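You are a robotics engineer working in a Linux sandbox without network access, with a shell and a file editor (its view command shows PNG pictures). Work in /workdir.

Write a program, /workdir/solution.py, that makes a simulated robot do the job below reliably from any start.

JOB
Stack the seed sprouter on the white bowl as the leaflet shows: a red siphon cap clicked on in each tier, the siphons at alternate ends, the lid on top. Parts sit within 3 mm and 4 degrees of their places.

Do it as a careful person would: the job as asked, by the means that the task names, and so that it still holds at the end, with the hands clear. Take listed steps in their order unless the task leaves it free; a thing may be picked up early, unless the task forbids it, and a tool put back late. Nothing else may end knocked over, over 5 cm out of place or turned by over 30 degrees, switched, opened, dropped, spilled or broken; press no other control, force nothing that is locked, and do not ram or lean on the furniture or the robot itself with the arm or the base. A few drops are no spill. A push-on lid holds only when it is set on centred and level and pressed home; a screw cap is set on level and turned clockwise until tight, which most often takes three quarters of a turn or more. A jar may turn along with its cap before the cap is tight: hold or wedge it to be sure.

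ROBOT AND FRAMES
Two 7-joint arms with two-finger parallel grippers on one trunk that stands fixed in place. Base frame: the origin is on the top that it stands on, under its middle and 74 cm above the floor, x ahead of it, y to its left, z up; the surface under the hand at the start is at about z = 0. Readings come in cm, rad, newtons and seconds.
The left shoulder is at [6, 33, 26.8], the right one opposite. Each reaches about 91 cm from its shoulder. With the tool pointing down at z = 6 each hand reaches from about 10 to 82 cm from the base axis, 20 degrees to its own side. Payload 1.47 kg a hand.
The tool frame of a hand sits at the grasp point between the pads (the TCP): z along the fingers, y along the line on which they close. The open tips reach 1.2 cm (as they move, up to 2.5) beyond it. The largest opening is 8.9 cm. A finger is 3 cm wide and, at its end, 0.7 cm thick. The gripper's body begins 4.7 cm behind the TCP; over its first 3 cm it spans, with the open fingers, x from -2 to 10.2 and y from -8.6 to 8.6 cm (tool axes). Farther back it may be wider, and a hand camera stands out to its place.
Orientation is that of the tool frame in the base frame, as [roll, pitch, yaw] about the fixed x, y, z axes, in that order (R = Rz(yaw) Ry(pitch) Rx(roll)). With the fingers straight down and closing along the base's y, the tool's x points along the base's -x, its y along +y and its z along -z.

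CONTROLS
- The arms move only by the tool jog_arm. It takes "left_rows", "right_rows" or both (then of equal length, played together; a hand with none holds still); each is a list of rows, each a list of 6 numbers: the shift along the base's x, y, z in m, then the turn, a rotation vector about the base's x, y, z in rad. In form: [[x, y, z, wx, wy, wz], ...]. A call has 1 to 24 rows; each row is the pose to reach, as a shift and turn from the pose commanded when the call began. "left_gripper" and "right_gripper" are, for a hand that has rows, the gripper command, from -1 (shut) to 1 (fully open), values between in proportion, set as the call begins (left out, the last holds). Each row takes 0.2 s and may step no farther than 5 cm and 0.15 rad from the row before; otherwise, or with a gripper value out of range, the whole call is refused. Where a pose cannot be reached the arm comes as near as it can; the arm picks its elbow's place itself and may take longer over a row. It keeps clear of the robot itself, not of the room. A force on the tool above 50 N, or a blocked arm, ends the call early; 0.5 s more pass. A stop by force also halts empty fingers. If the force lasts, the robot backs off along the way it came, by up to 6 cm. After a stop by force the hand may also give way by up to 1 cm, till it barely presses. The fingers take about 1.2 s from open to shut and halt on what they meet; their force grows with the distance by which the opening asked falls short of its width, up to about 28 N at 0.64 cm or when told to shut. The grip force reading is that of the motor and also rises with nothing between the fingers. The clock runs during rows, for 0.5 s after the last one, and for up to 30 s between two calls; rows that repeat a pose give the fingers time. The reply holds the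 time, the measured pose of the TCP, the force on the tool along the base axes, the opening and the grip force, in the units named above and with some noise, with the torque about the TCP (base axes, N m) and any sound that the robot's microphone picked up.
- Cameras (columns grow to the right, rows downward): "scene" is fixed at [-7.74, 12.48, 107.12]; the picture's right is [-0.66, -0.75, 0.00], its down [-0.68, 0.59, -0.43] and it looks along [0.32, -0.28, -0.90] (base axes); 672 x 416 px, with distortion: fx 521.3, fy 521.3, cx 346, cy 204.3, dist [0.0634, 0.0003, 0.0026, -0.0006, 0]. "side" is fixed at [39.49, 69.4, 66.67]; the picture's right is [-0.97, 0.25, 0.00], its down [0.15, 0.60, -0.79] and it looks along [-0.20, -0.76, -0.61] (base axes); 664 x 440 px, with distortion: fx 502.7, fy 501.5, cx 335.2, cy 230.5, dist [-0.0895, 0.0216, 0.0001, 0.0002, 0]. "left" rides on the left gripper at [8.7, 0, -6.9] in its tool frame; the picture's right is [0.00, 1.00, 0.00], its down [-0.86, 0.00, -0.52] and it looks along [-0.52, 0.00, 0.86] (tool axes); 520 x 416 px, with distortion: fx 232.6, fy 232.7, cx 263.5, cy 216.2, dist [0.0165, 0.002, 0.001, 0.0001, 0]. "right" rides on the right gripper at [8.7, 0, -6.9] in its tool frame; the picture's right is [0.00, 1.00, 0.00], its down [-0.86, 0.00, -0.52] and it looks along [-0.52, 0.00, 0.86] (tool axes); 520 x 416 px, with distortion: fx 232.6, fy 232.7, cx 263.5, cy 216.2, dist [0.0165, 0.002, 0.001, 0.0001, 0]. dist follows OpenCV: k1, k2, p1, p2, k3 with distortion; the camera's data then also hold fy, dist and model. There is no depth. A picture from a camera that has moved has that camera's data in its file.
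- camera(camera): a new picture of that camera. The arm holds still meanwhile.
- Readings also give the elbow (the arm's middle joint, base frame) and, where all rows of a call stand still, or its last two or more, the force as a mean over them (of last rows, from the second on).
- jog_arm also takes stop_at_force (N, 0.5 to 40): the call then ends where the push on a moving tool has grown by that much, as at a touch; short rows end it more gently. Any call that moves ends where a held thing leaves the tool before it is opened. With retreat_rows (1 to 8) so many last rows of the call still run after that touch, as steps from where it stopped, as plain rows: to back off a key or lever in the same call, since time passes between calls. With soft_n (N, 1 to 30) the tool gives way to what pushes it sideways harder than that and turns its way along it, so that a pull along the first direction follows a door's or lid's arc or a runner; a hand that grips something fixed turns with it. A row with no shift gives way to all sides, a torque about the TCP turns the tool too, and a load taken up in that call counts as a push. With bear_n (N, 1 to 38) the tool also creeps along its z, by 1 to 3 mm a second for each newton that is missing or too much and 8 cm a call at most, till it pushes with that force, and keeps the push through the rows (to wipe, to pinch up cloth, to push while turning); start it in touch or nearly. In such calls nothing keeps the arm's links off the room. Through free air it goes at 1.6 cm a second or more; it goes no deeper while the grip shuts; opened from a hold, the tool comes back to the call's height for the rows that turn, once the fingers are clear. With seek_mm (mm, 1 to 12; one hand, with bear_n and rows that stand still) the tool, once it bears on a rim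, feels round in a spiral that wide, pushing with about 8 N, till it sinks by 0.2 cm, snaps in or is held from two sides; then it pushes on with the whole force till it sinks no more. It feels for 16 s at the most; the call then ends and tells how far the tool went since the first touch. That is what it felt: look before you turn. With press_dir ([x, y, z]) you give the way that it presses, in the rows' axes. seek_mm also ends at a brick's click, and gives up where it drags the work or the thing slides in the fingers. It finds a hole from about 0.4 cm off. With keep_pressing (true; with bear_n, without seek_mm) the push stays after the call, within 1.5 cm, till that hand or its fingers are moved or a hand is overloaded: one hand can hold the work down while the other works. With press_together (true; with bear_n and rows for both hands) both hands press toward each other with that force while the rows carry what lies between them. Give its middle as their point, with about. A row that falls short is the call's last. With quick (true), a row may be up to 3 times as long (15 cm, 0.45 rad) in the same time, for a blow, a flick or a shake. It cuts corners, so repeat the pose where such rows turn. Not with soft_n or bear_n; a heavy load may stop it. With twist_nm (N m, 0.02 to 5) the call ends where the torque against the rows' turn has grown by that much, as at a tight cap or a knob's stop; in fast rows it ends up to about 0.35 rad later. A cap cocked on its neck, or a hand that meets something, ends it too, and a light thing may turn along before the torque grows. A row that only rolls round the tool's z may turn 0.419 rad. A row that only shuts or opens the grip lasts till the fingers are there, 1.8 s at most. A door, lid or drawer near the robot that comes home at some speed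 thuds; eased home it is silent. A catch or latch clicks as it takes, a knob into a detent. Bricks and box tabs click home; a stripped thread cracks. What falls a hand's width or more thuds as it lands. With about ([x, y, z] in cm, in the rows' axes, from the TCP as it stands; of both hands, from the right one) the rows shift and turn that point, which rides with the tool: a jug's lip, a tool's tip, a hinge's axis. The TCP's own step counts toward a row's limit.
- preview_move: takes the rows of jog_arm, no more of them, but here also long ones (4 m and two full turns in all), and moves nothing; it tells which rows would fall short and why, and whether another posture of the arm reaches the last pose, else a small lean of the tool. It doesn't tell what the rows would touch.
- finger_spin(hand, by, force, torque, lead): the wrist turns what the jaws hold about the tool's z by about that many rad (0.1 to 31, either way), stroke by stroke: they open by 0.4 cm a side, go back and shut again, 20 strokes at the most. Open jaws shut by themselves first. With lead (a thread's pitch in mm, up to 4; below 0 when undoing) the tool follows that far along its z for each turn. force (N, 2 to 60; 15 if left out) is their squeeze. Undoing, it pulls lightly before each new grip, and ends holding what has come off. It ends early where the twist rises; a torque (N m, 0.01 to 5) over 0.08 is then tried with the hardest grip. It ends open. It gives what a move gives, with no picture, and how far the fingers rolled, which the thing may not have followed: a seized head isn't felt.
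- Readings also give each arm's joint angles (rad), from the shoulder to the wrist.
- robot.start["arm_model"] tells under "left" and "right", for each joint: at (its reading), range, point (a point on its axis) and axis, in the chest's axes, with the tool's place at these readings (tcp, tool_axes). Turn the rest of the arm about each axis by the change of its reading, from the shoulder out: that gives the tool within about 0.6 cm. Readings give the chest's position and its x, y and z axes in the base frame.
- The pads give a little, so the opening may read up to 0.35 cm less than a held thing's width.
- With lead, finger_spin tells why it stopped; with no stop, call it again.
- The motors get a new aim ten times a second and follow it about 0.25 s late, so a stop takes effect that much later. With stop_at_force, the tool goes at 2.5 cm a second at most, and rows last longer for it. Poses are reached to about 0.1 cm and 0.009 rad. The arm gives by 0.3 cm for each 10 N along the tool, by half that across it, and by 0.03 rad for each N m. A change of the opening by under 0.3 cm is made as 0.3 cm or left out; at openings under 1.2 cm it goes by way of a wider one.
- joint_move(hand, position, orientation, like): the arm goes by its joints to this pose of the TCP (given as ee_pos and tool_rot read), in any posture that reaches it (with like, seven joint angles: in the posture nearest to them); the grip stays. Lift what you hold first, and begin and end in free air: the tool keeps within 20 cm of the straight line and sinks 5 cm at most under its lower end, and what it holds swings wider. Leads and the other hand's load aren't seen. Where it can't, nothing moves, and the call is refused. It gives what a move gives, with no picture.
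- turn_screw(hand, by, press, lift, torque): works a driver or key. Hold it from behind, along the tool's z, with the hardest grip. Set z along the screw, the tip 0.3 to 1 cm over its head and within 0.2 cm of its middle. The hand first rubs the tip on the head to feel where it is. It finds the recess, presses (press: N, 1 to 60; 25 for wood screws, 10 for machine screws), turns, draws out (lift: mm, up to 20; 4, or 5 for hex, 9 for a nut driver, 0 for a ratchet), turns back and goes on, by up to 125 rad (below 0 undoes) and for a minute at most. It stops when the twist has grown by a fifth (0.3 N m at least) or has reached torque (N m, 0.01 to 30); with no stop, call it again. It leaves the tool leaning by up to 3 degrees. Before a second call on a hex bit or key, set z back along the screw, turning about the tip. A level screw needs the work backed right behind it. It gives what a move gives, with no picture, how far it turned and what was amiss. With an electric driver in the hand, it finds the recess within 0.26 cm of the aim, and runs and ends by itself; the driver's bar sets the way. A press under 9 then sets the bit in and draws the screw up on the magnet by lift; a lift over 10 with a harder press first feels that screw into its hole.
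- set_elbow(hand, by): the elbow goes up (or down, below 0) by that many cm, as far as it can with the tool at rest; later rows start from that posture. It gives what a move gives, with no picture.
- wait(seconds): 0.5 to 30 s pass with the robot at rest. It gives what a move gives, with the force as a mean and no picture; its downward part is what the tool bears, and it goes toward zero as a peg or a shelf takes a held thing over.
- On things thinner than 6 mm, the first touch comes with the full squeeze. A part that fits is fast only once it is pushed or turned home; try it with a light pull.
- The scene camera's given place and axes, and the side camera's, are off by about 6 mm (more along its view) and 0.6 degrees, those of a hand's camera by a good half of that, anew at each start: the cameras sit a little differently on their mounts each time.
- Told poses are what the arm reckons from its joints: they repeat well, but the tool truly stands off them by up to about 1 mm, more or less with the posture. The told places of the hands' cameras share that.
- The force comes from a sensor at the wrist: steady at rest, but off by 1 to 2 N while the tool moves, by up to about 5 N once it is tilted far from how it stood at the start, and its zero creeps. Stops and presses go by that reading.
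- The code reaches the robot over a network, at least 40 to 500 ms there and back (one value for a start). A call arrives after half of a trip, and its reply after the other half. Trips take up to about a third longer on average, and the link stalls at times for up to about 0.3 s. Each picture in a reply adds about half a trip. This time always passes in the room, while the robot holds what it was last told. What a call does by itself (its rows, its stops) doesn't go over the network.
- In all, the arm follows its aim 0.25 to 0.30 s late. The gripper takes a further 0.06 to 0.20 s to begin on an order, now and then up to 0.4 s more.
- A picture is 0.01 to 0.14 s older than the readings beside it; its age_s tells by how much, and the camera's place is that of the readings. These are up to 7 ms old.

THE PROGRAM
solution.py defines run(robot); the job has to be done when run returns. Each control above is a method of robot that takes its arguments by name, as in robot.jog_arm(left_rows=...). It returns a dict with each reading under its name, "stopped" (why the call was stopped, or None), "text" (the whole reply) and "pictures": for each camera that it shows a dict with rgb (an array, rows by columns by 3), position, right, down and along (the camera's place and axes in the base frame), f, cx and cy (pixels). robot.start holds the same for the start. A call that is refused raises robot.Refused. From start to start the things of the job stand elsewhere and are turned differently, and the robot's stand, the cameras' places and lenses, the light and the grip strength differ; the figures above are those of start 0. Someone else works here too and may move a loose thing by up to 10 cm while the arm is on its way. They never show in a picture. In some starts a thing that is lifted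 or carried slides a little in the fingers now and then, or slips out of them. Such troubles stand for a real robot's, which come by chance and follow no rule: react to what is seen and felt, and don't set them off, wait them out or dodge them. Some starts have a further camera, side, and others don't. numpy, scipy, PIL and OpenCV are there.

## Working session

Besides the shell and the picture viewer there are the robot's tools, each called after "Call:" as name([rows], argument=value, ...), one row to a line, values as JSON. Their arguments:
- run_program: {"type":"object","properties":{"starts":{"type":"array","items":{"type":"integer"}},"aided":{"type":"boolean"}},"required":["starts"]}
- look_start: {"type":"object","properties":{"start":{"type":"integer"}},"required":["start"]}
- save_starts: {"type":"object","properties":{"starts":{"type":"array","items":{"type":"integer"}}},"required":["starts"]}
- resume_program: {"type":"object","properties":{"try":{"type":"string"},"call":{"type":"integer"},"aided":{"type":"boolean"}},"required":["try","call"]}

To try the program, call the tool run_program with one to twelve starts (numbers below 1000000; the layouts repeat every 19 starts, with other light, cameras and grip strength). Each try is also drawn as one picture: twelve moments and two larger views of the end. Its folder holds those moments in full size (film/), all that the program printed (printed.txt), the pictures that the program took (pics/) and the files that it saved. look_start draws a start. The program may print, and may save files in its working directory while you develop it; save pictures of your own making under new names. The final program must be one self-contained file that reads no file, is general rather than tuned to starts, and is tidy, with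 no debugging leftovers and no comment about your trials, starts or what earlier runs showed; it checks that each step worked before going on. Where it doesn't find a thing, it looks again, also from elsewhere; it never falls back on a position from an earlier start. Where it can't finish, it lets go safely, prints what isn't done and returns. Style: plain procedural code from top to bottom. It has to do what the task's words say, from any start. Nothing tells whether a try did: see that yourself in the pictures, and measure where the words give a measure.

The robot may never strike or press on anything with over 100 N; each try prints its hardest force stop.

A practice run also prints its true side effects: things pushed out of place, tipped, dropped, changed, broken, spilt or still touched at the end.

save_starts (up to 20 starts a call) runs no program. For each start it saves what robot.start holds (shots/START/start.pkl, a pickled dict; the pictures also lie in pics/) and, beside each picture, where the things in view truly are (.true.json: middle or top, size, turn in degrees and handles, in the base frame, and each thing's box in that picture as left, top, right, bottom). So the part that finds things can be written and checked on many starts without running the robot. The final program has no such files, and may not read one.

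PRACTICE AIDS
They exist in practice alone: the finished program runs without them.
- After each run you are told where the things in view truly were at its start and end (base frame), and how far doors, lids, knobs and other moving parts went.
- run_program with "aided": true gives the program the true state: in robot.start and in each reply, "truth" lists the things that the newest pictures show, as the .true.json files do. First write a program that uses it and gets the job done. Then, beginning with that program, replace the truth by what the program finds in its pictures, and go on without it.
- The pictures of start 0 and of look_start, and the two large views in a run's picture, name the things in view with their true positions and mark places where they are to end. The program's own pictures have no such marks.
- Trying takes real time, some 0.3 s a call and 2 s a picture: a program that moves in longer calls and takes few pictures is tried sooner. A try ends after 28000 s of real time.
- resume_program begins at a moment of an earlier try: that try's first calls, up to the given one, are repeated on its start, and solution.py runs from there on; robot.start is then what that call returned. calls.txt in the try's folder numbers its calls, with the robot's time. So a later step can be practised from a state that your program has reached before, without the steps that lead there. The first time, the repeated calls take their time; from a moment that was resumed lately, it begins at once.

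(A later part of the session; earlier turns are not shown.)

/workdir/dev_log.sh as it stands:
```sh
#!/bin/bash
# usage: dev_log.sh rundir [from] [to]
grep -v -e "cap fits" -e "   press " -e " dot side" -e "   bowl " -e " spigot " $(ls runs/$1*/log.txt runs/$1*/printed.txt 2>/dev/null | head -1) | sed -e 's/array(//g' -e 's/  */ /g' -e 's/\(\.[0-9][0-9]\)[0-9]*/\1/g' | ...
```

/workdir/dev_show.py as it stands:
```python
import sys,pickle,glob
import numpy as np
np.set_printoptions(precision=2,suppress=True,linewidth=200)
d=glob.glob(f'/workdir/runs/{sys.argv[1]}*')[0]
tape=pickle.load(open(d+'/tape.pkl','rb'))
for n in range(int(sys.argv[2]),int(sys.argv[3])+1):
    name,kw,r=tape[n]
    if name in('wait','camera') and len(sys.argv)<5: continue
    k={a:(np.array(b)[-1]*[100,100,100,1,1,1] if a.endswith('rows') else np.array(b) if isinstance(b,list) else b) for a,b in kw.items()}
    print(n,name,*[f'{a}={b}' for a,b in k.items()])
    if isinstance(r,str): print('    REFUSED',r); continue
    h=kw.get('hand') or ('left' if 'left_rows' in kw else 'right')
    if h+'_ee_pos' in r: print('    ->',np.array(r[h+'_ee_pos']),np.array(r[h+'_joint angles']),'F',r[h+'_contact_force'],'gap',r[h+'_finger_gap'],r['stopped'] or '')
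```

```bash
cd /workdir; W=210 ./dev_log.sh 024_start65 205 330; echo ......; W=210 ./dev_log.sh 024_start65 805 860; echo ......;  W=210 ./dev_log.sh 024_start68 900 1060; python dev_show.py 024_start65 816 824; python dev_show.py 024_start68 922 932
```

```text
[205 268s] cap [29.89 -7.25 1.79] [-0.49 -0.87 0. ] found 0.86 0.05 ERR [-0.11 -0.05 0.09] yaw 0 tilt 90
[211 275s] cap [29.92 -7.26 1.74] [-0.49 -0.87 0. ] found 0.9 0.03 ERR [-0.08 -0.06 0.04] yaw 0 tilt 90
[211 275s] end -1.0 facing 0.56 ratio 1.13
[211 275s] cap plan ('right', 2.58, 60, [-0.1 , 0. , 2.65]), [ 0.87, -0. , -0.5 ]), [ 0.91, 0.26, -0.03, 2.11, -0.08, 1.29, -0.13]))
[215 280s] cap from hover [ 0.02 0.06 -0.03] found 0.98 ERR [-0.06 -0.01 0.01] yaw 0 tilt 90
[220 289s] lowered [-0.05 0.05 -0.03] [0.4 0. 0.1] False
[221 290s] shut 1.68 [0.1 0.2 0. ] [-0.18 -0. 2.65]
[223 292s] STOPPED jog_arm stopped in row 2 (right hand): the held thing left the tool; the commanded pose is now the measured one
[229 302s] stack [17.35 10.41 8.2 ] -36.66 shift [-0.05 0.01 0.01] found 0.99 0.02 tilt 0.03 ERR [-0.05 0.01 -0. ] yaw 0 tilt 0
[244 318s] survey ('lid', [ 29.6, -23.7, 1.8]), 0.97) ('tier', [26.8, 27.9, 4.9]), 0.87) ('tier', [30. , 47.1, 4.9]), 0.68) ('tier', [ 30. , -22.9, 4.9]), 0.55) ('tier', [ 6. , -32.5, 4.9]), 0.43) ('tier', [19.
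[244 318s] STEP fit_siphon 1 level 1
[252 327s] cap [29.78 -7.32 1.87] [-0.53 -0.85 0. ] found 0.86 0.05 ERR [ 0.08 -0.02 0.17] yaw 0 tilt 90
[255 330s] cap [29.73 -7.32 1.78] [-0.54 -0.84 0. ] found 0.83 0.04 ERR [ 0.03 -0.02 0.08] yaw 0 tilt 90
[255 330s] end 1.0 facing 0.57 ratio 0.22
[255 330s] cap plan ('left', 2.58, -40, [-0.45, -0. , 2.65]), [-0.64, 0. , -0.77]), [ 0.47, 0.23, 0.22, 2.34, 1.19, 0.9 , -2.39]))
[260 338s] cap from hover [ 0.03 0.05 -0.01] found 0.92 ERR [0.06 0.03 0.07] yaw 0 tilt 90
[265 347s] lowered [ 0.05 -0.02 0.05] [ 0.1 -0.5 0.2] False
[266 348s] shut 1.68 [ 0.1 -0.3 0.2] [-0.47 0. 2.68]
[272 363s] lowered [ 0.01 -0.08 0.66] [-0.1 0. 0.6] True
[272 363s] set down 0.06 1.68
[283 376s] cap [30.03 -7.14 2.15] [0. 0. 1.] found 1.0 0.05 ERR [ 0.03 -0.04 0.15] yaw 0 tilt 0
[283 376s] end 1.0 facing 1.0 ratio 1.09
[283 376s] end 1.0 facing 0.82 ratio 1.27
[283 376s] cap plan ('left', 0.49, None, [0. , 0. , 2.3]), [ 0., 0., -1.]), [ 1.03, 0.18, -0. , 2.23, 0. , 0.73, -0.28]))
[287 381s] cap from hover [-0. -0.01 -0.01] found 1.0 ERR [ 0.03 -0.06 0.15] yaw 0 tilt 0
[289 387s] lowered [-0.04 -0.03 -0.03] [ 0.3 -0.1 0.1] False
[290 389s] shut 1.63 [ 0.2 -0.1 0.1] [ 0. -0. 2.26]
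[293 393s] FAULT drop cap transit [25.32 -2.07 12.31]
[294 393s] HEARD ['heard: thud'] thud
[295 396s] after drop 0.0
[302 407s] stack [17.41 10.37 8.25] -36.48 shift [ 0.07 -0.04 0.05] found 0.92 0.02 tilt 0.04 ERR [ 0.01 -0.03 0.05] yaw 1 tilt 0
[309 415s] survey ('lid', [ 29.6, -23.7, 1.8]), 0.97) ('tier', [26.8, 27.9, 4.9]), 0.88) ('tier', [30. , 47.1, 4.9]), 0.69) ('tier', [ 30. , -22.9, 4.9]), 0.56) ('tier', [ 6. , -32.5, 4.9]), 0.44) ('tier', [18.
[309 415s] STEP fit_siphon 2 level 1
[317 424s] cap [25.01 -2.28 2.1 ] [0. 0. 1.] found 0.99 0.05 ERR [0.01 0.02 0.1 ] yaw 0 tilt 0
[317 424s] end 1.0 facing 1.0 ratio 1.04
[317 424s] end 1.0 facing 0.81 ratio 1.25
[317 424s] cap plan ('left', 0.76, None, [0. , 0. , 2.3]), [ 0., 0., -1.]), [ 1.08, -0.01, 0. , 2.47, 0. , 0.68, 0.03]))
[321 429s] cap from hover [-0.01 -0.01 0.01] found 0.94 ERR [-0. 0.01 0.1 ] yaw 0 tilt 0
[323 435s] lowered [-0.03 0.04 -0.01] [ 0.1 -0.1 0.3] False
[324 436s] shut 1.68 [0.1 0.2 0.4] [ 0.03 -0. 2.39]
[329 442s] stack [17.4 10.37 8.23] -36.71 shift [-0.01 0. -0.02] found 1.0 0.02 tilt 0.06 ERR [ 0. -0.03 0.03] yaw 0 tilt 0
......
[808 1113s] cap [26.95 28.06 1.91] [0. 0. 1.] found 0.96 0.06 ERR [-0.05 -0.04 -0.09] yaw 0 tilt 0
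[808 1113s] end 1.0 facing 1.0 ratio 1.26
[808 1113s] end 1.0 facing 0.84 ratio 1.11
[808 1113s] cap plan ('right', 0.61, None, [0. , 0. , 2.3]), [ 0., 0., -1.]), [ 1.24, 0.73, -0. , 1.37, 0. , 1.04, -2.16]))
[812 1118s] cap from hover [ 0.02 0.01 -0.01] found 0.94 ERR [-0.03 -0.03 -0.1 ] yaw 0 tilt 0
[817 1126s] lowered [0.03 0.05 0.03] [-0.1 -0.2 0.1] False
[818 1128s] shut 1.68 [-0.1 0. 0.6] [ 0.04 -0. 2.35]
[821 1131s] STOPPED joint_move stopped (right hand): the held thing left the tool; the commanded pose is now the measured one
[827 1139s] stack [17.37 10.41 15.01] -37.31 shift [ 0. -0.01 -0.04] found 0.97 0.02 tilt 0.03 ERR [-0.03 0.01 0.01] yaw -0 tilt 0
[841 1155s] survey ('lid', [ 29.6, -23.7, 1.8]), 0.97) ('tier', [ 30. , -22.9, 4.9]), 0.54) ('tier', [ 6. , -32.5, 4.9]), 0.43) ('tier', [19.2, 11.5, 4.9]), 0.39) ('tier', [47.2, -6.5, 4.9]), 0.38) ('tier', [ 6
[841 1155s] STEP fit_siphon 1 level 3
[853 1172s] cap [34.28 27.88 1.79] [-0.99 -0.17 0. ] found 0.93 0.04 ERR [-0.02 -0.02 0.09] yaw 0 tilt 90
[856 1175s] cap [34.27 27.85 1.74] [-0.99 -0.17 0. ] found 0.95 0.04 ERR [-0.03 -0.05 0.04] yaw 0 tilt 90
[856 1175s] end 1.0 facing 0.54 ratio 1.04
[856 1175s] cap plan ('right', 3.05, 60, [-0.1 , 0. , 2.65]), [ 0.87, 0. , -0.5 ]), [ 1.4 , 0.66, -0.17, 1.61, -0.57, 0.71, -1.63]))
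[860 1181s] cap from hover [-0.01 -0. -0.02] found 1.0 ERR [-0.04 -0.05 0.01] yaw 0 tilt 90
......
[902 1394s] HEARD ['heard: snap'] snap
[911 1409s] stack [25.63 9.84 14.98] -97.62 shift [ 0.01 -0.02 0. ] found 0.96 0.02 tilt 0.03 ERR [-0.07 0.03 -0.02] yaw 0 tilt 0
[911 1409s] cap in tier [ 4.86 -0.02 -1.8 ] 2.5
[911 1409s] STEP close_lid 0 level 3
[915 1416s] OFF POSTURE right [-0.02 0.03 0.04 2.43 0.29 1.18 -2.78] [ 0.37 0.03 -0.36 2.43 0.3 1.18 -2.8 ]
[917 1417s] lid [ 32.01 -24.78 1.74] 11.74 tilt 0.17 shift [ 0.01 0.12 -0.06] found 1.0 0.04 ERR [ 0.01 0.02 -0.11] yaw -0 tilt 0
[917 1417s] grip ('right', 0.74, [ 0. , -0. , 2.85]), [-0.08, -0.54, 0.43, 2.88, 0.31, 0.78, -1.7 ]))
[924 1426s] lid [ 32.03 -24.78 1.75] 11.75 tilt 0.44 shift [ 0.02 -0. 0.02] found 1.0 0.04 ERR [ 0.03 0.01 -0.1 ] yaw -0 tilt 0
[926 1433s] lowered [ 0.04 -0.03 -0.04] [-0.2 0.9 0.8] False
[927 1435s] shut 2.35 [-0.3 0.7 0.7] [0.03 0. 2.82]
[930 1438s] STOPPED joint_move stopped (right hand): the held thing left the tool; the commanded pose is now the measured one
[930 1438s] HEARD ['heard: thud'] thud
[937 1450s] on stack lid [ 0.72 -0.47 -0.21] yaw -5.28 tilt 0.67 found 0.09 0.45 ERR [-9.23 23.88 13.23] yaw -134 tilt 0
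[937 1450s] stack [25.64 9.88 14.97] -97.72 shift [ 0.01 0.04 -0.01] found 0.97 0.02 tilt 0.03 ERR [-0.06 0.08 -0.03] yaw 0 tilt 0
[949 1468s] survey ('lid', [ 34.4, -14.5, 1.8]), 0.97) ('tier', [ 34.4, -13.7, 4.9]), 0.51) ('tier', [23.2, 12.3, 4.9]), 0.45) ('tier', [ 6. , -32.5, 4.9]), 0.44) ('tier', [44. , 4.3, 4.9]), 0.38) ('tier', [ 6.
[949 1468s] STEP close_lid 1 level 3
[960 1483s] lid [ 34.31 -14.63 1.78] 30.92 tilt 0.29 shift [-0.09 -0.13 -0.02] found 1.0 0.04 ERR [ 0.01 0.07 -0.07] yaw -0 tilt 0
[960 1483s] grip ('right', 0.60, [ 0. , -0. , 2.85]), [ 0.58, -0.24, 0. , 2.68, -0.01, 0.7 , -1.53]))
[967 1492s] lid [ 34.34 -14.63 1.77] 30.8 tilt 0.77 shift [ 0.02 0. -0.01] found 1.0 0.04 ERR [ 0.04 0.06 -0.08] yaw -0 tilt 0
[969 1499s] lowered [ 0.01 -0.03 0.03] [-0.3 0.5 0.6] False
[970 1500s] shut 2.35 [-0.3 0.4 0.8] [ 0.03 -0. 2.89]
[973 1505s] FAULT drop lid transit [ 40.5 -10.61 16.47]
[974 1505s] HEARD ['heard: thud'] thud
[975 1508s] after drop 0.0
[986 1525s] on stack lid [-1.33 6.86 0.31] yaw 82.67 tilt 11.58 found 0.13 0.29 ERR [-9.9 22.08 14.01] yaw -44 tilt 5
[986 1525s] stack [25.63 9.88 14.97] -97.62 shift [-0.01 0.01 0. ] found 1.0 0.02 tilt 0.01 ERR [-0.07 0.08 -0.03] yaw 0 tilt 0
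[1000 1544s] survey ('lid', [ 42.4, -11.7, 1.8]), 0.97) ('tier', [ 42.4, -11.7, 4.9]), 0.49) ('tier', [23.2, 12.3, 4.9]), 0.45) ('tier', [ 6. , -32.5, 4.9]), 0.44) ('tier', [44. , 4.3, 4.9]), 0.39) ('tier', [ 6
[1000 1544s] STEP close_lid 2 level 3
[1009 1556s] lid [ 42.45 -11.64 1.56] 29.47 tilt 5.04 shift [ 0.05 0.06 -0.24] found 1.0 0.04 ERR [0. 0.06 0. ] yaw 0 tilt 5
[1009 1556s] grip ('right', 0.27, [ 0. , -0. , 2.85]), [0.49, 0.07, 0.02, 2.3 , 0.06, 0.85, 1.53]))
[1014 1562s] lid [ 42.42 -11.67 1.54] 29.45 tilt 4.57 shift [-0.03 -0.02 -0.02] found 1.0 0.04 ERR [-0.03 0.03 -0.01] yaw 0 tilt 5
[1016 1570s] lowered [ 0.01 -0.01 -0. ] [-0.3 0.6 0.4] False
[1017 1572s] shut 2.35 [-0.1 0.3 0.5] [-0.01 -0. 2.85]
[1026 1584s] stack [25.65 9.88 14.97] -97.63 shift [ 0.03 -0. 0. ] found 1.0 0.03 tilt 0.01 ERR [-0.05 0.08 -0.03] yaw 0 tilt 0
[1032 1592s] in hand [-0.03 -0.03 2.87] shift [-0.01 -0.03 0.02] turn [-0.15 -0.29 -0.29] found 0.88 0.03 ERR [-0.08 0.06 -0.03] yaw 1 tilt 0
[1036 1599s] lowered [0.01 0.04 0.35] [-0.3 0.1 1.3] True
[1036 1599s] nest -0.05 [-0.04, 0.01, 0.06]
[1039 1602s] pull [-0.07 -0.26] [-0.04 -0.23 -0.02] [-0.3 0.6 0.6]
[1045 1610s] on stack lid [ 0.24 -0. -0.01] yaw 0.25 tilt 0.27 found 0.88 0.05 ERR [-0.08 0.04 -0.08] yaw -179 tilt 0
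[1045 1610s] lid off plumb [0.04 0.02]
816 jog_arm right_rows=[ 0.04  0.02 -4.34 -0.   -0.    0.  ] stop_at_force=4.5
    -> [26.95 28.07  5.33] [ 1.26  0.79 -0.02  1.4   0.02  0.95 -2.18] F [-0.2, -0.4, 0.0] gap 3.19 
817 jog_arm right_rows=[ 0.02  0.   -1.13  0.   -0.    0.  ] stop_at_force=3.5
    -> [27.   28.12  4.23] [ 1.25  0.81 -0.02  1.4   0.02  0.93 -2.17] F [-0.1, -0.2, 0.1] gap 3.19 
818 jog_arm right_rows=[0. 0. 0. 0. 0. 0.] right_gripper=-1.0
    -> [27.   28.13  4.25] [ 1.25  0.81 -0.02  1.4   0.02  0.93 -2.17] F [-0.1, 0.0, 0.6] gap 1.68 
819 jog_arm right_rows=[0. 0. 1. 0. 0. 0.]
    -> [26.97 28.07  5.26] [ 1.25  0.8  -0.02  1.4   0.02  0.95 -2.17] F [-0.2, -0.2, -0.1] gap 1.68 
820 jog_arm right_rows=[0.   0.   4.47 0.   0.   0.  ]
    -> [26.97 28.09  9.69] [ 1.25  0.73 -0.01  1.37  0.01  1.04 -2.17] F [0.0, -0.1, -0.3] gap 1.61 
821 joint_move hand=right position=[20.25  8.78 23.17] like=[ 1.25 -0.09 -0.01  2.13  0.01  1.1  -2.17] orientation=[ 3.14 -0.01 -2.88]
    -> [26.97 28.11  9.69] [ 1.25  0.73 -0.01  1.36  0.01  1.04 -2.17] F [-0.2, 0.0, 0.2] gap 0.0 stopped (right hand): the held thing left the tool; the commanded pose is now the measured one
822 jog_arm right_rows=[0. 0. 0. 0. 0. 0.] right_gripper=-0.4382022471910113
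    -> [26.97 28.11  9.69] [ 1.25  0.73 -0.01  1.36  0.01  1.04 -2.17] F [-0.1, 0.1, -0.2] gap 2.47 
823 jog_arm right_rows=[0.  0.  3.5 0.  0.  0. ]
    -> [26.97 28.09 13.19] [ 1.24  0.69  0.    1.33  0.    1.12 -2.16] F [-0.1, -0.2, -0.1] gap 2.47 
824 joint_move hand=right position=[21.23 10.42 22.68] like=[ 0.96  0.18  0.05  1.85  0.45  1.43 -2.27] orientation=[ 3.14 -0.54 -3.14]
    -> [21.23 10.44 22.7 ] [ 0.93  0.18  0.09  1.86  0.44  1.42 -2.26] F [-1.1, -0.2, 0.3] gap 2.47 
922 jog_arm right_rows=[0. 0. 0. 0. 0. 0.] right_gripper=-0.0561797752808989
    -> [ 31.97 -24.79  10.59] [-0.07 -0.54  0.42  2.88  0.3   0.78 -1.69] F [-0.2, 0.8, 0.5] gap 4.16 
925 jog_arm right_rows=[ 0.04  0.01 -4.81  0.   -0.    0.  ] stop_at_force=4.5
    -> [ 32.01 -24.75   5.81] [-0.08 -0.34  0.46  2.93  0.3   0.54 -1.67] F [-0.2, 0.7, 1.0] gap 4.16 
926 jog_arm right_rows=[-0.   -0.03 -1.23  0.   -0.    0.  ] stop_at_force=3.5
    -> [ 32.05 -24.81   4.54] [-0.09 -0.28  0.47  2.94  0.28  0.47 -1.67] F [-0.2, 0.9, 0.8] gap 4.16 
927 jog_arm right_rows=[0. 0. 0. 0. 0. 0.] right_gripper=-1.0
    -> [ 32.06 -24.8    4.56] [-0.09 -0.28  0.47  2.94  0.28  0.47 -1.67] F [-0.3, 0.7, 0.7] gap 2.35 
928 jog_arm right_rows=[0. 0. 1. 0. 0. 0.]
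    -> [ 32.05 -24.74   5.59] [-0.08 -0.34  0.46  2.93  0.29  0.53 -1.68] F [-0.3, 0.5, 0.1] gap 2.35 
929 jog_arm right_rows=[-0.04 -0.04  5.    0.    0.    0.  ]
    -> [ 32.01 -24.82  10.57] [-0.07 -0.54  0.43  2.88  0.31  0.78 -1.71] F [-0.3, 0.6, -0.2] gap 2.35 
930 joint_move hand=right position=[ 34.41 -16.24  15.45] like=[ 0.18 -0.41  0.32  2.65  0.24  0.89 -1.77] orientation=[ 3.13 -0.06  2.09]
    -> [ 34.34 -16.17  15.47] [ 0.16 -0.41  0.34  2.64  0.24  0.89 -1.77] F [-0.1, 0.3, 0.5] gap 0.0 stopped (right hand): the held thing left the tool; the commanded pose is now the measured one
931 jog_arm right_rows=[0. 0. 0. 0. 0. 0.] right_gripper=-0.4382022471910113
    -> [ 34.33 -16.19  15.45] [ 0.16 -0.41  0.34  2.64  0.24  0.89 -1.77] F [-0.1, 0.5, 0.8] gap 2.48 
932 jog_arm right_rows=[0.  0.  3.5 0.  0.  0. ]
    -> [ 34.29 -16.21  18.99] [ 0.16 -0.47  0.32  2.58  0.23  1.02 -1.77] F [-0.3, 0.7, 0.3] gap 2.48 
```

```bash
cd /workdir && wc -l src/*.py && cat src/a_head.py src/b_motion.py
```

```text
  122 src/a_head.py
  409 src/b_motion.py
  426 src/c_vision.py
  289 src/d_look.py
  337 src/e_handle.py
  231 src/f_caps.py
   74 src/g_run.py
 1888 total
"""Stack the seed sprouter on its bowl in the leaflet's order: tier, cap, tier, cap, tier, cap, lid.

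Lengths are in cm, forces in N.  A thing is a dict with its kind, its place p and its axes R.
The origin of a bowl or tier is the middle of its rim, with x toward the (first) siphon; that of
the lid is the middle of its upper face; that of a cap is its middle, with z toward its shut end.
"""
import cv2
import numpy as np
from scipy.ndimage import gaussian_filter1d, map_coordinates
from scipy.optimize import least_squares
from scipy.spatial.distance import cdist
from scipy.spatial.transform import Rotation

# ---------------------------------------------------------------- the parts

HALF_LENGTH, HALF_WIDTH, CORNER = 7.5, 5.0, 1.6
WALL = 0.28
BOWL_HEIGHT = 4.8
TIER_RISE = 3.4             # from rim to rim in the stack
FOOT = 0.6                  # how far a tier or the lid reaches into the rim below it
LID_PLATE = 0.3
KNOB_RADIUS, KNOB_HEIGHT = 1.1, 2.0
CAP_RADIUS, CAP_HALF = 0.85, 1.1
SPIGOT = np.array([4.85, 0.0, -3.2])     # the cap's seat in a tier
BOARD = 0.9
LEAFLET_HALF, LEAFLET_SLOPE, LEAFLET_HEIGHT = 21.0, 13.5, 26.5
LEAFLET_DEPTH = 19.3        # with its stand, which reaches nearly to the back wall
SHELF_DEPTH, SHELF_HEIGHT = 22.5, 72.0      # on that wall, with room to spare; its brackets slope down to the wall
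COLOUR = {"bowl": "white", "tier": "green", "lid": "white", "cap": "red"}
# How far a standing thing's place (cm) and turn (rad) may be off a rough sighting.
STANDING = {"bowl": (3, 3, 0.05, 1e-3, 1e-3, 0.2), "tier": (3, 3, 0.5, 0.01, 0.01, 0.2), "lid": (3, 3, 0.7, 0.1, 0.1, 0.2)}
# The same for a held thing, along and about the tool's axes.
SLIDE = {"tier": (0.4, 0.05, 0.3, 0.01, 0.06, 0.005), "lid": (0.3, 0.1, 0.2, 0.005, 0.05, 0.05),
         "cap": (0.15, 0.04, 0.15, 0.001, 0.001, 0.001)}
OPEN_GAP = {"tier": 2.5, "lid": 4.2, "cap": 3.2}
HELD_GAP = {"tier": (0.12, 0.6), "lid": (1.5, 2.7), "cap": (1.3, 2.95)}
# Where to aim, off the measured seat, as long as a part does not go in.
NUDGES = ((0, 0), (0, 0), (0.14, 0.12), (-0.14, -0.12), (0.14, -0.12), (-0.14, 0.12))
DEPTH = {"bowl": BOWL_HEIGHT, "tier": TIER_RISE + FOOT, "lid": LID_PLATE + FOOT}

# ---------------------------------------------------------------- the robot

HANDS = ("right", "left")
MIRROR = {"left": -1.0, "right": 1.0}
SHOULDER = {"left": np.array([6.0, 33.0, 26.8]), "right": np.array([6.0, -33.0, 26.8])}
LINKS = np.array([[0, 0, 0], [0, 0, 0], [0, 0, 29.3], [5.25, 0, 0], [-7.75, 0, 34.25], [0, 0, 0], [-7.6, 0, 9.7]])
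JOINT_MIN = np.array([-3.05, -1.4, -1.6, 0.45, -2.1, 0.0, -3.05])
JOINT_MAX = np.array([3.05, 2.05, 1.6, 3.159, 2.1, 3.10, 3.05])
JOINT_SPARE = np.array([0.25, 0.35, 0.25, 0.14, 0.2, 0.15, 0.25])
SELF_ROOM = 3.6             # the robot keeps this far from its own links
# Balls that fill the right arm (the left one mirrors it): link, place in the link's frame, radius.
ARM_BALLS = np.array([
    (0, 0, 0, -28.8, 5.0), (0, 0, 0, -22, 4.8), (0, 0, 0, -17, 4.6), (0, 0, 0, -12, 4.6), (0, 0, 0, -6, 4.8),
    (0, 0, 0, 0, 5), (1, 0, 7.5, 0, 5), (1, 0, 7.5, 6, 4.6), (1, 0, 7.5, 12, 5), (1, 0, 0, 12, 5),
    (1, 0, 0, 18, 4.6), (2, 2, 0, -6, 5), (2, 2.5, 0.5, -1, 7.5), (3, 0, -7.5, 0, 4.8), (3, -7.75, -7.5, 7.75, 4.8),
    (3, -7.75, 0, 8, 4.8), (3, -7.75, 0, 14, 4.2), (4, 0, 0, -15, 4.2), (4, 0, -3, -10, 3.6), (4, 0, -7, -5, 3.4),
    (4, 0, -7, 0, 4), (5, 0, 0, 0, 4.2), (5, 0, 3, 0, 4), (5, -7.6, 0, -3, 4.6), (5, -7.6, 0, 4, 4.2)])
# The post between the arms, as balls in the base frame.
POST_BALLS = np.array([(0, 0, 0, 6), (5, 0, 9, 4.5), (0, 0, 9, 4.5), (-7, 0, 9, 4.5)]
                      + [(-0.255 * (z - 10), 0, z, 3) for z in range(14, 75, 4)])
CAMERA_PLACE = np.array([8.66, 0.0, -6.88])         # in the tool frame
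CAMERA_SLANT = 31.1
CAMERA_ALONG = np.array([-np.sin(np.radians(CAMERA_SLANT)), 0.0, np.cos(np.radians(CAMERA_SLANT))])
CAMERA_DOWN = np.cross(CAMERA_ALONG, [0.0, 1.0, 0.0])
MOUNT_DOUBT = np.array([0.25, 0.25, 0.5, 0.005, 0.005, 0.005])
ARM_DOUBT = 0.04            # how far the tool may stand off its told place
LOOKOUT = np.array([0.0, -0.95, 0.0, 2.42, 0.2, 1.42, 0.0])
PARKED = np.array([0.0, -0.7, 0.0, 1.7, 0.0, 2.0, 0.0])
BLUR = 0.25                 # pixels
WIDE = 8.9
PAD_HALF = 1.5
LEANS = (-40, -30, -15, 0, 15, 30, 45, 50, 60)      # of the tool, in degrees, at which it can work on the table
DETOUR = 15.0               # the cost of a grip with which a thing has to be set down and taken again
SAFE_HEIGHT = 5.6           # over all that lies loose on the table
UP = np.array([0.0, 0.0, 1.0])

# What the program knows: the newest readings, the cameras' corrections and the things on the table.
state = {}


def turn(axis, degrees):
    return Rotation.from_euler(axis, degrees, degrees=True).as_matrix()


def unit(v):
    return v / np.maximum(np.linalg.norm(v, axis=-1, keepdims=True), 1e-9)


def yaw_of(R):
    return np.degrees(np.arctan2(R[1, 0], R[0, 0]))


def tilt_of(R):
    return np.degrees(np.arccos(np.clip(R[2, 2], -1, 1)))


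def angle_between(A, B):
    return np.degrees(Rotation.from_matrix(A @ B.T).magnitude())


def wrap(degrees):
    return (degrees + 180) % 360 - 180


def thing(kind, p, R):
    return {"kind": kind, "p": np.array(p, float), "R": np.array(R, float)}


def tool_axes(yaw, lean=0.0):
    """Fingers down, camera toward yaw; a lean above 0 raises the camera's side."""
    return turn("z", yaw) @ turn("y", -lean) @ np.diag([1.0, -1.0, -1.0])


def tip_reach(gap):
    """How far the finger tips stand beyond the TCP at this opening."""
    return np.sqrt(5.5 ** 2 - (gap / 2 - 0.9) ** 2) - 3.0


def other(hand):
    return "left" if hand == "right" else "right"


# ---------------------------------------------------------------- kinematics

def forward(hand, q):
    """For many sets of joint angles: TCP, tool axes, and each link's origin and axes."""
    q = np.atleast_2d(q)
    R = np.tile(np.eye(3), (len(q), 1, 1))
    p = np.tile(SHOULDER[hand], (len(q), 1))
    origins, frames = [], []
    for i in range(7):
        p = p + R @ LINKS[i]
        angle = q[:, i:i + 1] * (1.0 if i % 2 else MIRROR[hand])
        c, s = np.cos(angle), np.sin(angle)
        x, y, z = R[:, :, 0], R[:, :, 1], R[:, :, 2]
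        R = np.stack([c * x - s * z, y, s * x + c * z] if i % 2 else [c * x + s * y, c * y - s * x, z], -1)
        origins.append(p)
        frames.append(R)
    return p + 15.0 * R[:, :, 2], R * [-1, -1, 1], np.stack(origins, 1), np.stack(frames, 1)


def inverse(hand, p, R, q, rounds):
    """Joint angles near q that reach the poses p, R, and which of them do."""
    q = np.array(q, float)
    miss = np.ones(len(q))
    for _ in range(rounds):
        todo = np.flatnonzero(miss > 5e-4)
        if not len(todo):
            break
        tcp, tool, origins, frames = forward(hand, q[todo])
        axes = np.where((np.arange(7) % 2 == 1)[:, None], frames[..., 1], MIRROR[hand] * frames[..., 2])
        error = np.hstack([(p[todo] - tcp) / 25, Rotation.from_matrix(R[todo] @ tool.transpose(0, 2, 1)).as_rotvec()])
        J = np.concatenate([np.cross(axes, tcp[:, None] - origins) / 25, axes], 2)
        step = (J @ np.linalg.solve(J.transpose(0, 2, 1) @ J + 1e-3 * np.eye(6), error[..., None]))[..., 0]
        q[todo] += step * np.minimum(1, 0.5 / (np.abs(step).max(1, keepdims=True) + 1e-9))
        miss[todo] = np.abs(error).max(1)
    return q, miss < 2e-3


def first_guesses(hand, p, R):
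    """Postures to begin the search from: the elbow up or to a side."""
    w = p - 24.7 * R[:, :, 2] - SHOULDER[hand]
    heading = np.arctan2(w[:, 1], w[:, 0])
    pitch = np.arctan2(R[:, 0, 2] * np.cos(heading) + R[:, 1, 2] * np.sin(heading), R[:, 2, 2]) % (2 * np.pi)
    guesses = []
    for swivel, roll in ((0, 0), (0.6, 0), (-0.6, 0), (0.7, 1.2), (-0.7, -1.2)):
        out = np.maximum(np.hypot(w[:, 0], w[:, 1]) - 7 * np.cos(roll), 5)
        d = np.clip(np.hypot(out, w[:, 2]), 16, 63)
        q2 = 1.394 - np.arctan2(w[:, 2], out) - np.arccos((29.77 ** 2 + d * d - 35.12 ** 2) / (2 * 29.77 * d))
        q4 = 3.542 - np.arccos((29.77 ** 2 + 35.12 ** 2 - d * d) / (2 * 29.77 * 35.12))
        zero = np.zeros(len(p))
        q = np.stack([MIRROR[hand] * heading - swivel, q2, zero + swivel, q4, zero + roll, pitch - q2 - q4, zero], 1)
        rest = forward(hand, q)[1].transpose(0, 2, 1) @ R
        q[:, 6] = MIRROR[hand] * np.arctan2(rest[:, 1, 0] - rest[:, 0, 1], rest[:, 0, 0] + rest[:, 1, 1])
        guesses.append(q)
    return np.stack(guesses, 1)


# ---------------------------------------------------------------- keeping clear

def hand_balls(gap):
    """Balls that fill a hand, in the tool frame: place, radius, and the room that each is to keep."""
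    tip = tip_reach(gap)
    balls = [(0, 0, -16.5, 4.4, 0.8), (9.3, 0, -8.3, 2.0, 0.5), (6, 0, -10.7, 1.2, 0.5)]
    for s in (-1, 1):
        balls += [(0, 2 * s, -8, 3.3, 0.6), (0, 1.3 * s, -12, 3.7, 0.6), (1.5, 3.6 * s, -6, 1.6, 0.5),
                  (-1.2, 3.6 * s, -6, 1.6, 0.5), (-4.5, 0.8 * s, -9.4, 1.9, 0.4),
                  (0, s * (4 + 0.37 * gap), -4.9, 1.4, 0.4), (0, s * (gap / 2 + 1.3), tip - 4.4, 1.3, 0.3)]
        balls += [(x, s * (gap / 2 + 0.35), tip - 0.35, 0.36, 0.1) for x in (-1.15, -0.4, 0.4, 1.15)]
        balls += [(x, s * (gap / 2 + 0.65), tip - z, 0.66, 0.1) for x in (-0.9, 0, 0.9) for z in (1.7, 2.9)]
    return np.array(balls)


def outline(inset=0.0, per_side=0):
    """Points round the rounded rectangle of bowl, tiers and lid."""
    points = []
    for k, (sx, sy) in enumerate(((1, 1), (-1, 1), (-1, -1), (1, -1))):
        angles = (k + np.linspace(0, 1, 7)) * np.pi / 2
        arc = (CORNER - inset) * np.stack([np.cos(angles), np.sin(angles)], 1)
        points.append(arc + [sx * (HALF_LENGTH - CORNER), sy * (HALF_WIDTH - CORNER)])
    for k in range(4):
        points[k] = np.vstack([points[k], np.linspace(points[k][-1], points[(k + 1) % 4][0], per_side + 2)[1:-1]])
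    return np.vstack(points)


def load_balls(load):
    """Balls round a held thing, whose pose is given in the tool frame."""
    if load["kind"] == "cap":
        return np.array([[*load["p"], 1.0, 0.0]])
    ring = outline(0.5, 4)[::2]
    heights = {-0.5, 0.5 - DEPTH[load["kind"]]}
    points = np.vstack([np.c_[ring, np.full(len(ring), z)] for z in heights]) @ load["R"].T + load["p"]
    return np.c_[points, np.full(len(points), 0.5), np.full(len(points), 0.3)]


def robot_balls(hand, q, gap, load=None):
    """Centres of the balls of an arm, its hand and its load; their radii, room and link numbers."""
    tcp, tool, origins, frames = forward(hand, q)
    links = ARM_BALLS[:, 0].astype(int)
    local = ARM_BALLS[:, 1:4] * [1, MIRROR[hand], 1]
    arm = origins[:, links] + np.einsum("nkij,kj->nki", frames[:, links], local)
    end = hand_balls(gap) if load is None else np.vstack([hand_balls(gap), load_balls(load)])
    centres = np.concatenate([arm, tcp[:, None] + end[:, :3] @ tool.transpose(0, 2, 1)], 1)
    return (centres, np.r_[ARM_BALLS[:, 4], end[:, 3]], np.r_[np.full(len(links), 1.0), end[:, 4]],
            np.r_[links, np.full(len(end), 7)])


def prism_distance(across, z, bottom, top):
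    along = np.maximum(z - top, bottom - z)
    return np.hypot(np.maximum(across, 0), np.maximum(along, 0)) + np.minimum(np.maximum(across, along), 0)


def across_outline(points):
    """Signed distance from the rounded rectangle, as seen from above."""
    a, b = np.abs(points[..., 0]) - HALF_LENGTH + CORNER, np.abs(points[..., 1]) - HALF_WIDTH + CORNER
    return np.hypot(np.maximum(a, 0), np.maximum(b, 0)) + np.minimum(np.maximum(a, b), 0) - CORNER


def distance_to(item, points):
    """Signed distance of points from a thing."""
    v = (points - item["p"]) @ item["R"]
    x, y, z = v[..., 0], v[..., 1], v[..., 2]
    if item["kind"] == "cap":
        return prism_distance(np.hypot(x, y) - CAP_RADIUS, z, -CAP_HALF, CAP_HALF)
    if item["kind"] == "leaflet":
        ramp = (z * LEAFLET_SLOPE - x * LEAFLET_HEIGHT) / np.hypot(LEAFLET_SLOPE, LEAFLET_HEIGHT)
        return np.maximum(np.maximum(ramp, z - LEAFLET_HEIGHT), np.abs(y) - LEAFLET_HALF) - 1.5
    across = across_outline(v)
    if item["kind"] == "lid":
        knob = prism_distance(np.hypot(x, y) - KNOB_RADIUS, z, 0, KNOB_HEIGHT)
        return np.minimum(prism_distance(across, z, -DEPTH["lid"], 0), knob)
    bottom = -DEPTH[item["kind"]]
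    walls = prism_distance(np.abs(across + WALL / 2) - WALL / 2, z, bottom, 0)
    return np.minimum(walls, prism_distance(across, z, bottom, bottom + 0.6))


def stack_parts():
    """The bowl and what has been stacked on it."""
    bowl = state["bowl"]
    if bowl is None:
        return []
    return [bowl] + [tier_seat(level) for level in range(state["level"])]


def tier_seat(level):
    """Where the tier of this level belongs: the siphons lie at alternate ends."""
    bowl = state["bowl"]
    return thing("tier", bowl["p"] + UP * TIER_RISE * (level + 1), bowl["R"] @ turn("z", 180 * level))


def obstacles(spare=()):
    items = stack_parts() + state["tiers"] + state["caps"] + [state["lid"], state["leaflet"]]
    return [item for item in items if item is not None and not any(item is s for s in spare)]


def ball_gaps(centres, radii, balls):
    gaps = cdist(centres.reshape(-1, 3), balls[:, :3]) - balls[:, 3]
    return gaps.min(1).reshape(centres.shape[:2]) - radii


def clearance(hand, q, gap, load=None, spare=(), floor=-0.5, partner=PARKED):
    """The least room to spare of each posture; below 0 it comes too near something."""
    centres, radii, room, links = robot_balls(hand, q, gap, load)
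    moving = links >= 1
    C, r = centres[:, moving], radii[moving] + room[moving]
    ground = np.maximum(np.where(room[moving] > 0.35, BOARD, -1.0), floor)
    front = state["front"] - C[..., 0]
    shelf = np.maximum(front - SHELF_DEPTH, 0.9 * (SHELF_HEIGHT - C[..., 2]) + 0.4 * (front - SHELF_DEPTH))
    spaces = [space - r for space in (C[..., 2] - ground, C[..., 1] - state["side"], front, shelf)]
    spaces += [distance_to(item, C) - r for item in obstacles(spare)]
    rest, rest_radii = robot_balls(other(hand), partner, WIDE)[:2]
    spaces.append(ball_gaps(C, radii[moving] + SELF_ROOM, np.vstack([POST_BALLS, np.c_[rest[0], rest_radii]])))
    least = np.min(spaces, axis=(0, 2))
    for near, far, margin in ((links <= 1, links >= 4, SELF_ROOM), ((links == 2) | (links == 3), links >= 5, 0.5),
                              (links == 4, links == 7, 0.5)):
        gaps = np.linalg.norm(centres[:, near, None] - centres[:, None, far], axis=3)
        least = np.minimum(least, (gaps - radii[near, None] - radii[far]).min((1, 2)) - margin)
    return least


def best_postures(hand, routes, gap, load, spare, floor):
    """Routes are lists of tool poses that lie a short straight move apart.

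    Gives the cost of each route (inf: not to be done) and the posture at its last pose.
    """
    places = np.array([[p for p, _ in route] for route in routes])
    axes = np.array([[R for _, R in route] for route in routes])
    q = first_guesses(hand, places[:, 0], axes[:, 0])
    owner = np.repeat(np.arange(len(routes)), q.shape[1])
    q = q.reshape(-1, 7)
    cost = np.zeros(len(q))
    for k in range(places.shape[1]):
        q, good = inverse(hand, places[owner, k], axes[owner, k], q, 12 if k else 25)
        if k == 0:
            q = np.where(np.arange(7) % 2 == 0, (q + np.pi) % (2 * np.pi) - np.pi, q)
        good &= ((q > JOINT_MIN + JOINT_SPARE) & (q < JOINT_MAX - JOINT_SPARE)).all(1)
        good &= np.linalg.norm((forward(hand, q)[2][:, 5] - SHOULDER[hand])[:, :2], axis=1) > 9
        q, owner, cost = q[good], owner[good], cost[good]
        if not len(q):
            break
        room = clearance(hand, q, gap, load, spare, floor)
        awkward = (0.6 * np.abs(q[:, 2]) + 0.4 * np.abs(q[:, 4]) + 3 * np.maximum(0.35 - np.abs(q[:, 5]), 0)
                   + np.maximum(np.abs(q) - [1.6, 9, 9, 2.9, 9, 9, 2.3], 0) @ [4, 0, 0, 3, 0, 0, 1])
        cost += (awkward + 1.5 * np.maximum(1 - room, 0)) / places.shape[1]
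        q, owner, cost = q[room > 0], owner[room > 0], cost[room > 0]
    cost += 0.15 * np.abs(q - joints(hand)).max(1, initial=0)
    for posture in state["unreached"][hand]:
        cost += 3.0 * (np.abs(q - posture).max(1, initial=0) < 0.25)
    costs, postures = np.full(len(routes), np.inf), np.zeros((len(routes), 7))
    for i in np.argsort(-cost):
        costs[owner[i]], postures[owner[i]] = cost[i], q[i]
    return costs, postures


def choose(hand, options, gap, load=None, spare=(), floor=-0.5):
    """The cheapest of these options (each has a cost and a route) that the hand can do, with its posture, or None."""
    options = sorted(options, key=lambda option: option["cost"])
    best = None
    for k in range(0, len(options), 24):
        batch = options[k:k + 24]
        if best and batch[0]["cost"] + 0.4 > best["cost"]:
            break
        costs, postures = best_postures(hand, [option["route"] for option in batch], gap, load, spare, floor)
        for option, cost, posture in zip(batch, costs + [option["cost"] for option in batch], postures):
            if cost < (best["cost"] if best else np.inf):
                best = {**option, "cost": cost, "hand": hand, "posture": posture}
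    return best


def cheapest(plans):
    return min((plan for plan in plans if plan), key=lambda plan: plan["cost"], default=None)


def lowest(p, R, gap, load=None):
    """The height of the lowest point of a hand and its load."""
    balls = hand_balls(gap) if load is None else np.vstack([hand_balls(gap), load_balls(load)])
    return (p[2] + balls[:, :3] @ R[2] - balls[:, 3] - balls[:, 4]).min()


def hover_over(p, R, gap, load=None, least=3.0):
    """The pose straight over this one from which the hand may travel."""
    return p + UP * max(least, SAFE_HEIGHT + 0.8 - lowest(p, R, gap, load)), R


def line_between(a, b):
    return np.linspace(a, b, int(np.abs(b - a)[:6].max() / 0.06 + np.abs(b - a)[6] / 0.15) + 3)


def find_path(hand, goal, gap, load):
    """Postures to pass through on the way to goal, or None."""
    start, partner = joints(hand), joints(other(hand))
    least = min(0.0, clearance(hand, np.array([start, goal]), gap, load, (), SAFE_HEIGHT, partner).min() - 0.05)

    def free(a, b):
        line = line_between(a, b)
        ends = np.minimum(np.arange(len(line)), np.arange(len(line))[::-1])
        return (clearance(hand, line, gap, load, (), SAFE_HEIGHT, partner) > least + np.minimum(0.1 * ends, 0.4)).all()

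    if free(start, goal):
        return [goal]
    # Try a corner in the way: some joints move first, or last, or the hand goes higher.
    for first in ([1], [1, 3, 5], [0, 2, 4, 6], [0, 2, 3, 4, 5, 6]):
        via = np.where(np.isin(np.arange(7), first), goal, start)
        if forward(hand, via)[1][0, 2, 2] < -0.75 and free(start, via) and free(via, goal):
            return [via, goal]
    tcp, tool = forward(hand, np.array([start, goal]))[:2]
    for rise in (4, 8, 14):
        (a, b), good = inverse(hand, tcp + UP * rise, tool, np.array([start, goal]), 20)
        if good.all() and (np.array([a, b]) > JOINT_MIN).all() and (np.array([a, b]) < JOINT_MAX).all():
            for path in ([a, goal], [b, goal], [a, b, goal]):
                if all(free(u, v) for u, v in zip([start] + path, path)):
                    return path
    random = np.random.default_rng(1)
    trees = [[[start]], [[goal]]]
    for k in range(400):
        grow, meet = trees[k % 2], trees[1 - k % 2]
        base = grow[random.integers(len(grow))]
        via = base[-1] + random.uniform(0, 0.6) * (meet[0][0] - base[-1]) + random.normal(0, 0.35, 7)
        via = np.clip(via, JOINT_MIN + JOINT_SPARE, JOINT_MAX - JOINT_SPARE)
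        _, axes, origins, _ = forward(hand, via)
        if origins[0, :, 2].max() < 78 and axes[0, 2, 2] < max(-0.75, *tool[:, 2, 2]) and free(base[-1], via):
            grow.append(base + [via])
            near = min(meet, key=lambda branch: np.abs(branch[-1] - via).sum() + len(branch))
            if free(via, near[-1]):
                path = grow[-1] + near[::-1]
                return (path[::-1] if k % 2 else path)[1:]
    return None


# ---------------------------------------------------------------- moving

def call(control, **arguments):
    """Use a control; keep its readings and what was heard."""
    reply = getattr(state["robot"], control)(**arguments)
    state["read"].update(reply)
    state["heard"] += str(reply.get("heard", ""))
    return reply


def joints(hand):
    return np.array(state["read"][hand + "_joint angles"], float)


def opening(hand):
    return state["read"][hand + "_finger_gap"]


def force(hand):
    return np.array(state["read"][hand + "_contact_force"], float)


def pose(hand):
    read = state["read"]
    return np.array(read[hand + "_ee_pos"], float), Rotation.from_euler("xyz", read[hand + "_tool_rot"]).as_matrix()


def set_gap(hand, gap):
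    command = float(np.clip(2 * gap / WIDE - 1, -1, 1))
    for _ in range(2):
        if gap == 0 or abs(opening(hand) - gap) > 0.3:
            call("jog_arm", **{hand + "_rows": [[0.0] * 6], hand + "_gripper": command})
        if gap == 0 and state["read"][hand + "_grasp_force"] > 10:
            break


def jog(hand, p, R=None, pace=2.5, **options):
    """A straight move to a pose, at pace cm a row; tells why it stopped, if it did."""
    p0, R0 = pose(hand)
    shift = (p - p0) / 100
    rotation = np.zeros(3) if R is None else Rotation.from_matrix(R @ R0.T).as_rotvec()
    count = int(np.clip(np.ceil(max(np.linalg.norm(p - p0) / pace, np.linalg.norm(rotation) / 0.1)), 1, 24))
    rows = [(np.r_[shift, rotation] * (k + 1) / count).tolist() for k in range(count)]
    return call("jog_arm", **{hand + "_rows": rows}, **options)["stopped"]


def settle(hand, p, R):
    """Go to a near pose as exactly as the arm can."""
    for _ in range(3):
        now, axes = pose(hand)
        if np.linalg.norm(now - p) < 0.04 and angle_between(axes, R) < 0.3:
            break
        if jog(hand, p, R, pace=1.5):
            return False
    return np.linalg.norm(pose(hand)[0] - p) < 0.3


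def lower(hand, p, R, touch=3.5):
    """Go down to a pose, the last of it slowly, and stop at a touch; gives how far short the hand stays."""
    stopped = None
    if pose(hand)[0][2] - p[2] > 1.7:
        stopped = jog(hand, p + UP * 1.2, R, pace=0.35, stop_at_force=touch + 1)
    if not stopped:
        stopped = jog(hand, p, R, pace=0.12, stop_at_force=touch)
    log("   lowered", pose(hand)[0] - p, force(hand), bool(stopped))
    return pose(hand)[0][2] - p[2]


def rise(hand, by, pace=1.5):
    return jog(hand, pose(hand)[0] + UP * by, pace=pace)


def come_clear(hand):
    """Go straight up till the hand and its load are clear of all things."""
    for _ in range(3):
        gap, load = opening(hand), state["load"][hand]
        missing = SAFE_HEIGHT + 0.2 - lowest(*pose(hand), gap, load)
        if missing < 0 and min((distance_to(item, pose(hand)[0]) for item in stack_parts()), default=9) > 3.2:
            break
        rise(hand, max(missing + 0.5, 2.5))


def joint_line(hand, line):
    """Go along a line of postures.  In a long move the arm may swing its elbow, so those by the wall are kept short."""
    tcp, tool = forward(hand, line)[:2]
    centres, radii = robot_balls(hand, line, WIDE)[:2]
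    straight = np.linalg.norm(tcp - np.linspace(tcp[0], tcp[-1], len(tcp)), axis=1).max() < 10
    straight &= min(tcp[0, 2], tcp[-1, 2]) - tcp[:, 2].min() < 3
    short = len(line) <= 8
    if short or (straight and (centres[..., 1] - radii).min() > state["side"] + 6):
        try:
            return not call("joint_move", hand=hand, position=tcp[-1].tolist(), like=line[-1].tolist(),
                            orientation=Rotation.from_matrix(tool[-1]).as_euler("xyz").tolist())["stopped"]
        except state["robot"].Refused:
            log("REFUSED", hand, joints(hand), line[-1])
            if short:
                return not jog(hand, tcp[-1], tool[-1], pace=1.5) and np.linalg.norm(pose(hand)[0] - tcp[-1]) < 0.6
    half = len(line) // 2
    return joint_line(hand, line[:half + 1]) and joint_line(hand, line[half:])


def go_to(hand, goal):
    """Take the hand, and what it holds, to a posture through free air."""
    if np.abs(joints(hand) - goal).max() < 0.03:
        return True
    come_clear(hand)
    path = find_path(hand, goal, opening(hand), state["load"][hand])
    log("NO PATH", hand, joints(hand), goal) if path is None else None
    done = path is not None and all(joint_line(hand, line_between(joints(hand), q)) for q in path)
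    log("OFF POSTURE", hand, goal, joints(hand)) if done and np.abs(joints(hand) - goal).max() > 0.3 else None
    return done


def travel(plan):
    """Park the other arm and go to a plan's posture."""
    idle = other(plan["hand"])
    if np.abs(joints(idle) - PARKED).max() > 0.2 and not (go_to(idle, LOOKOUT) and go_to(idle, PARKED)):
        return False
    if go_to(plan["hand"], plan["posture"]):
        return True
    state["unreached"][plan["hand"]].append(plan["posture"])
    return False
```

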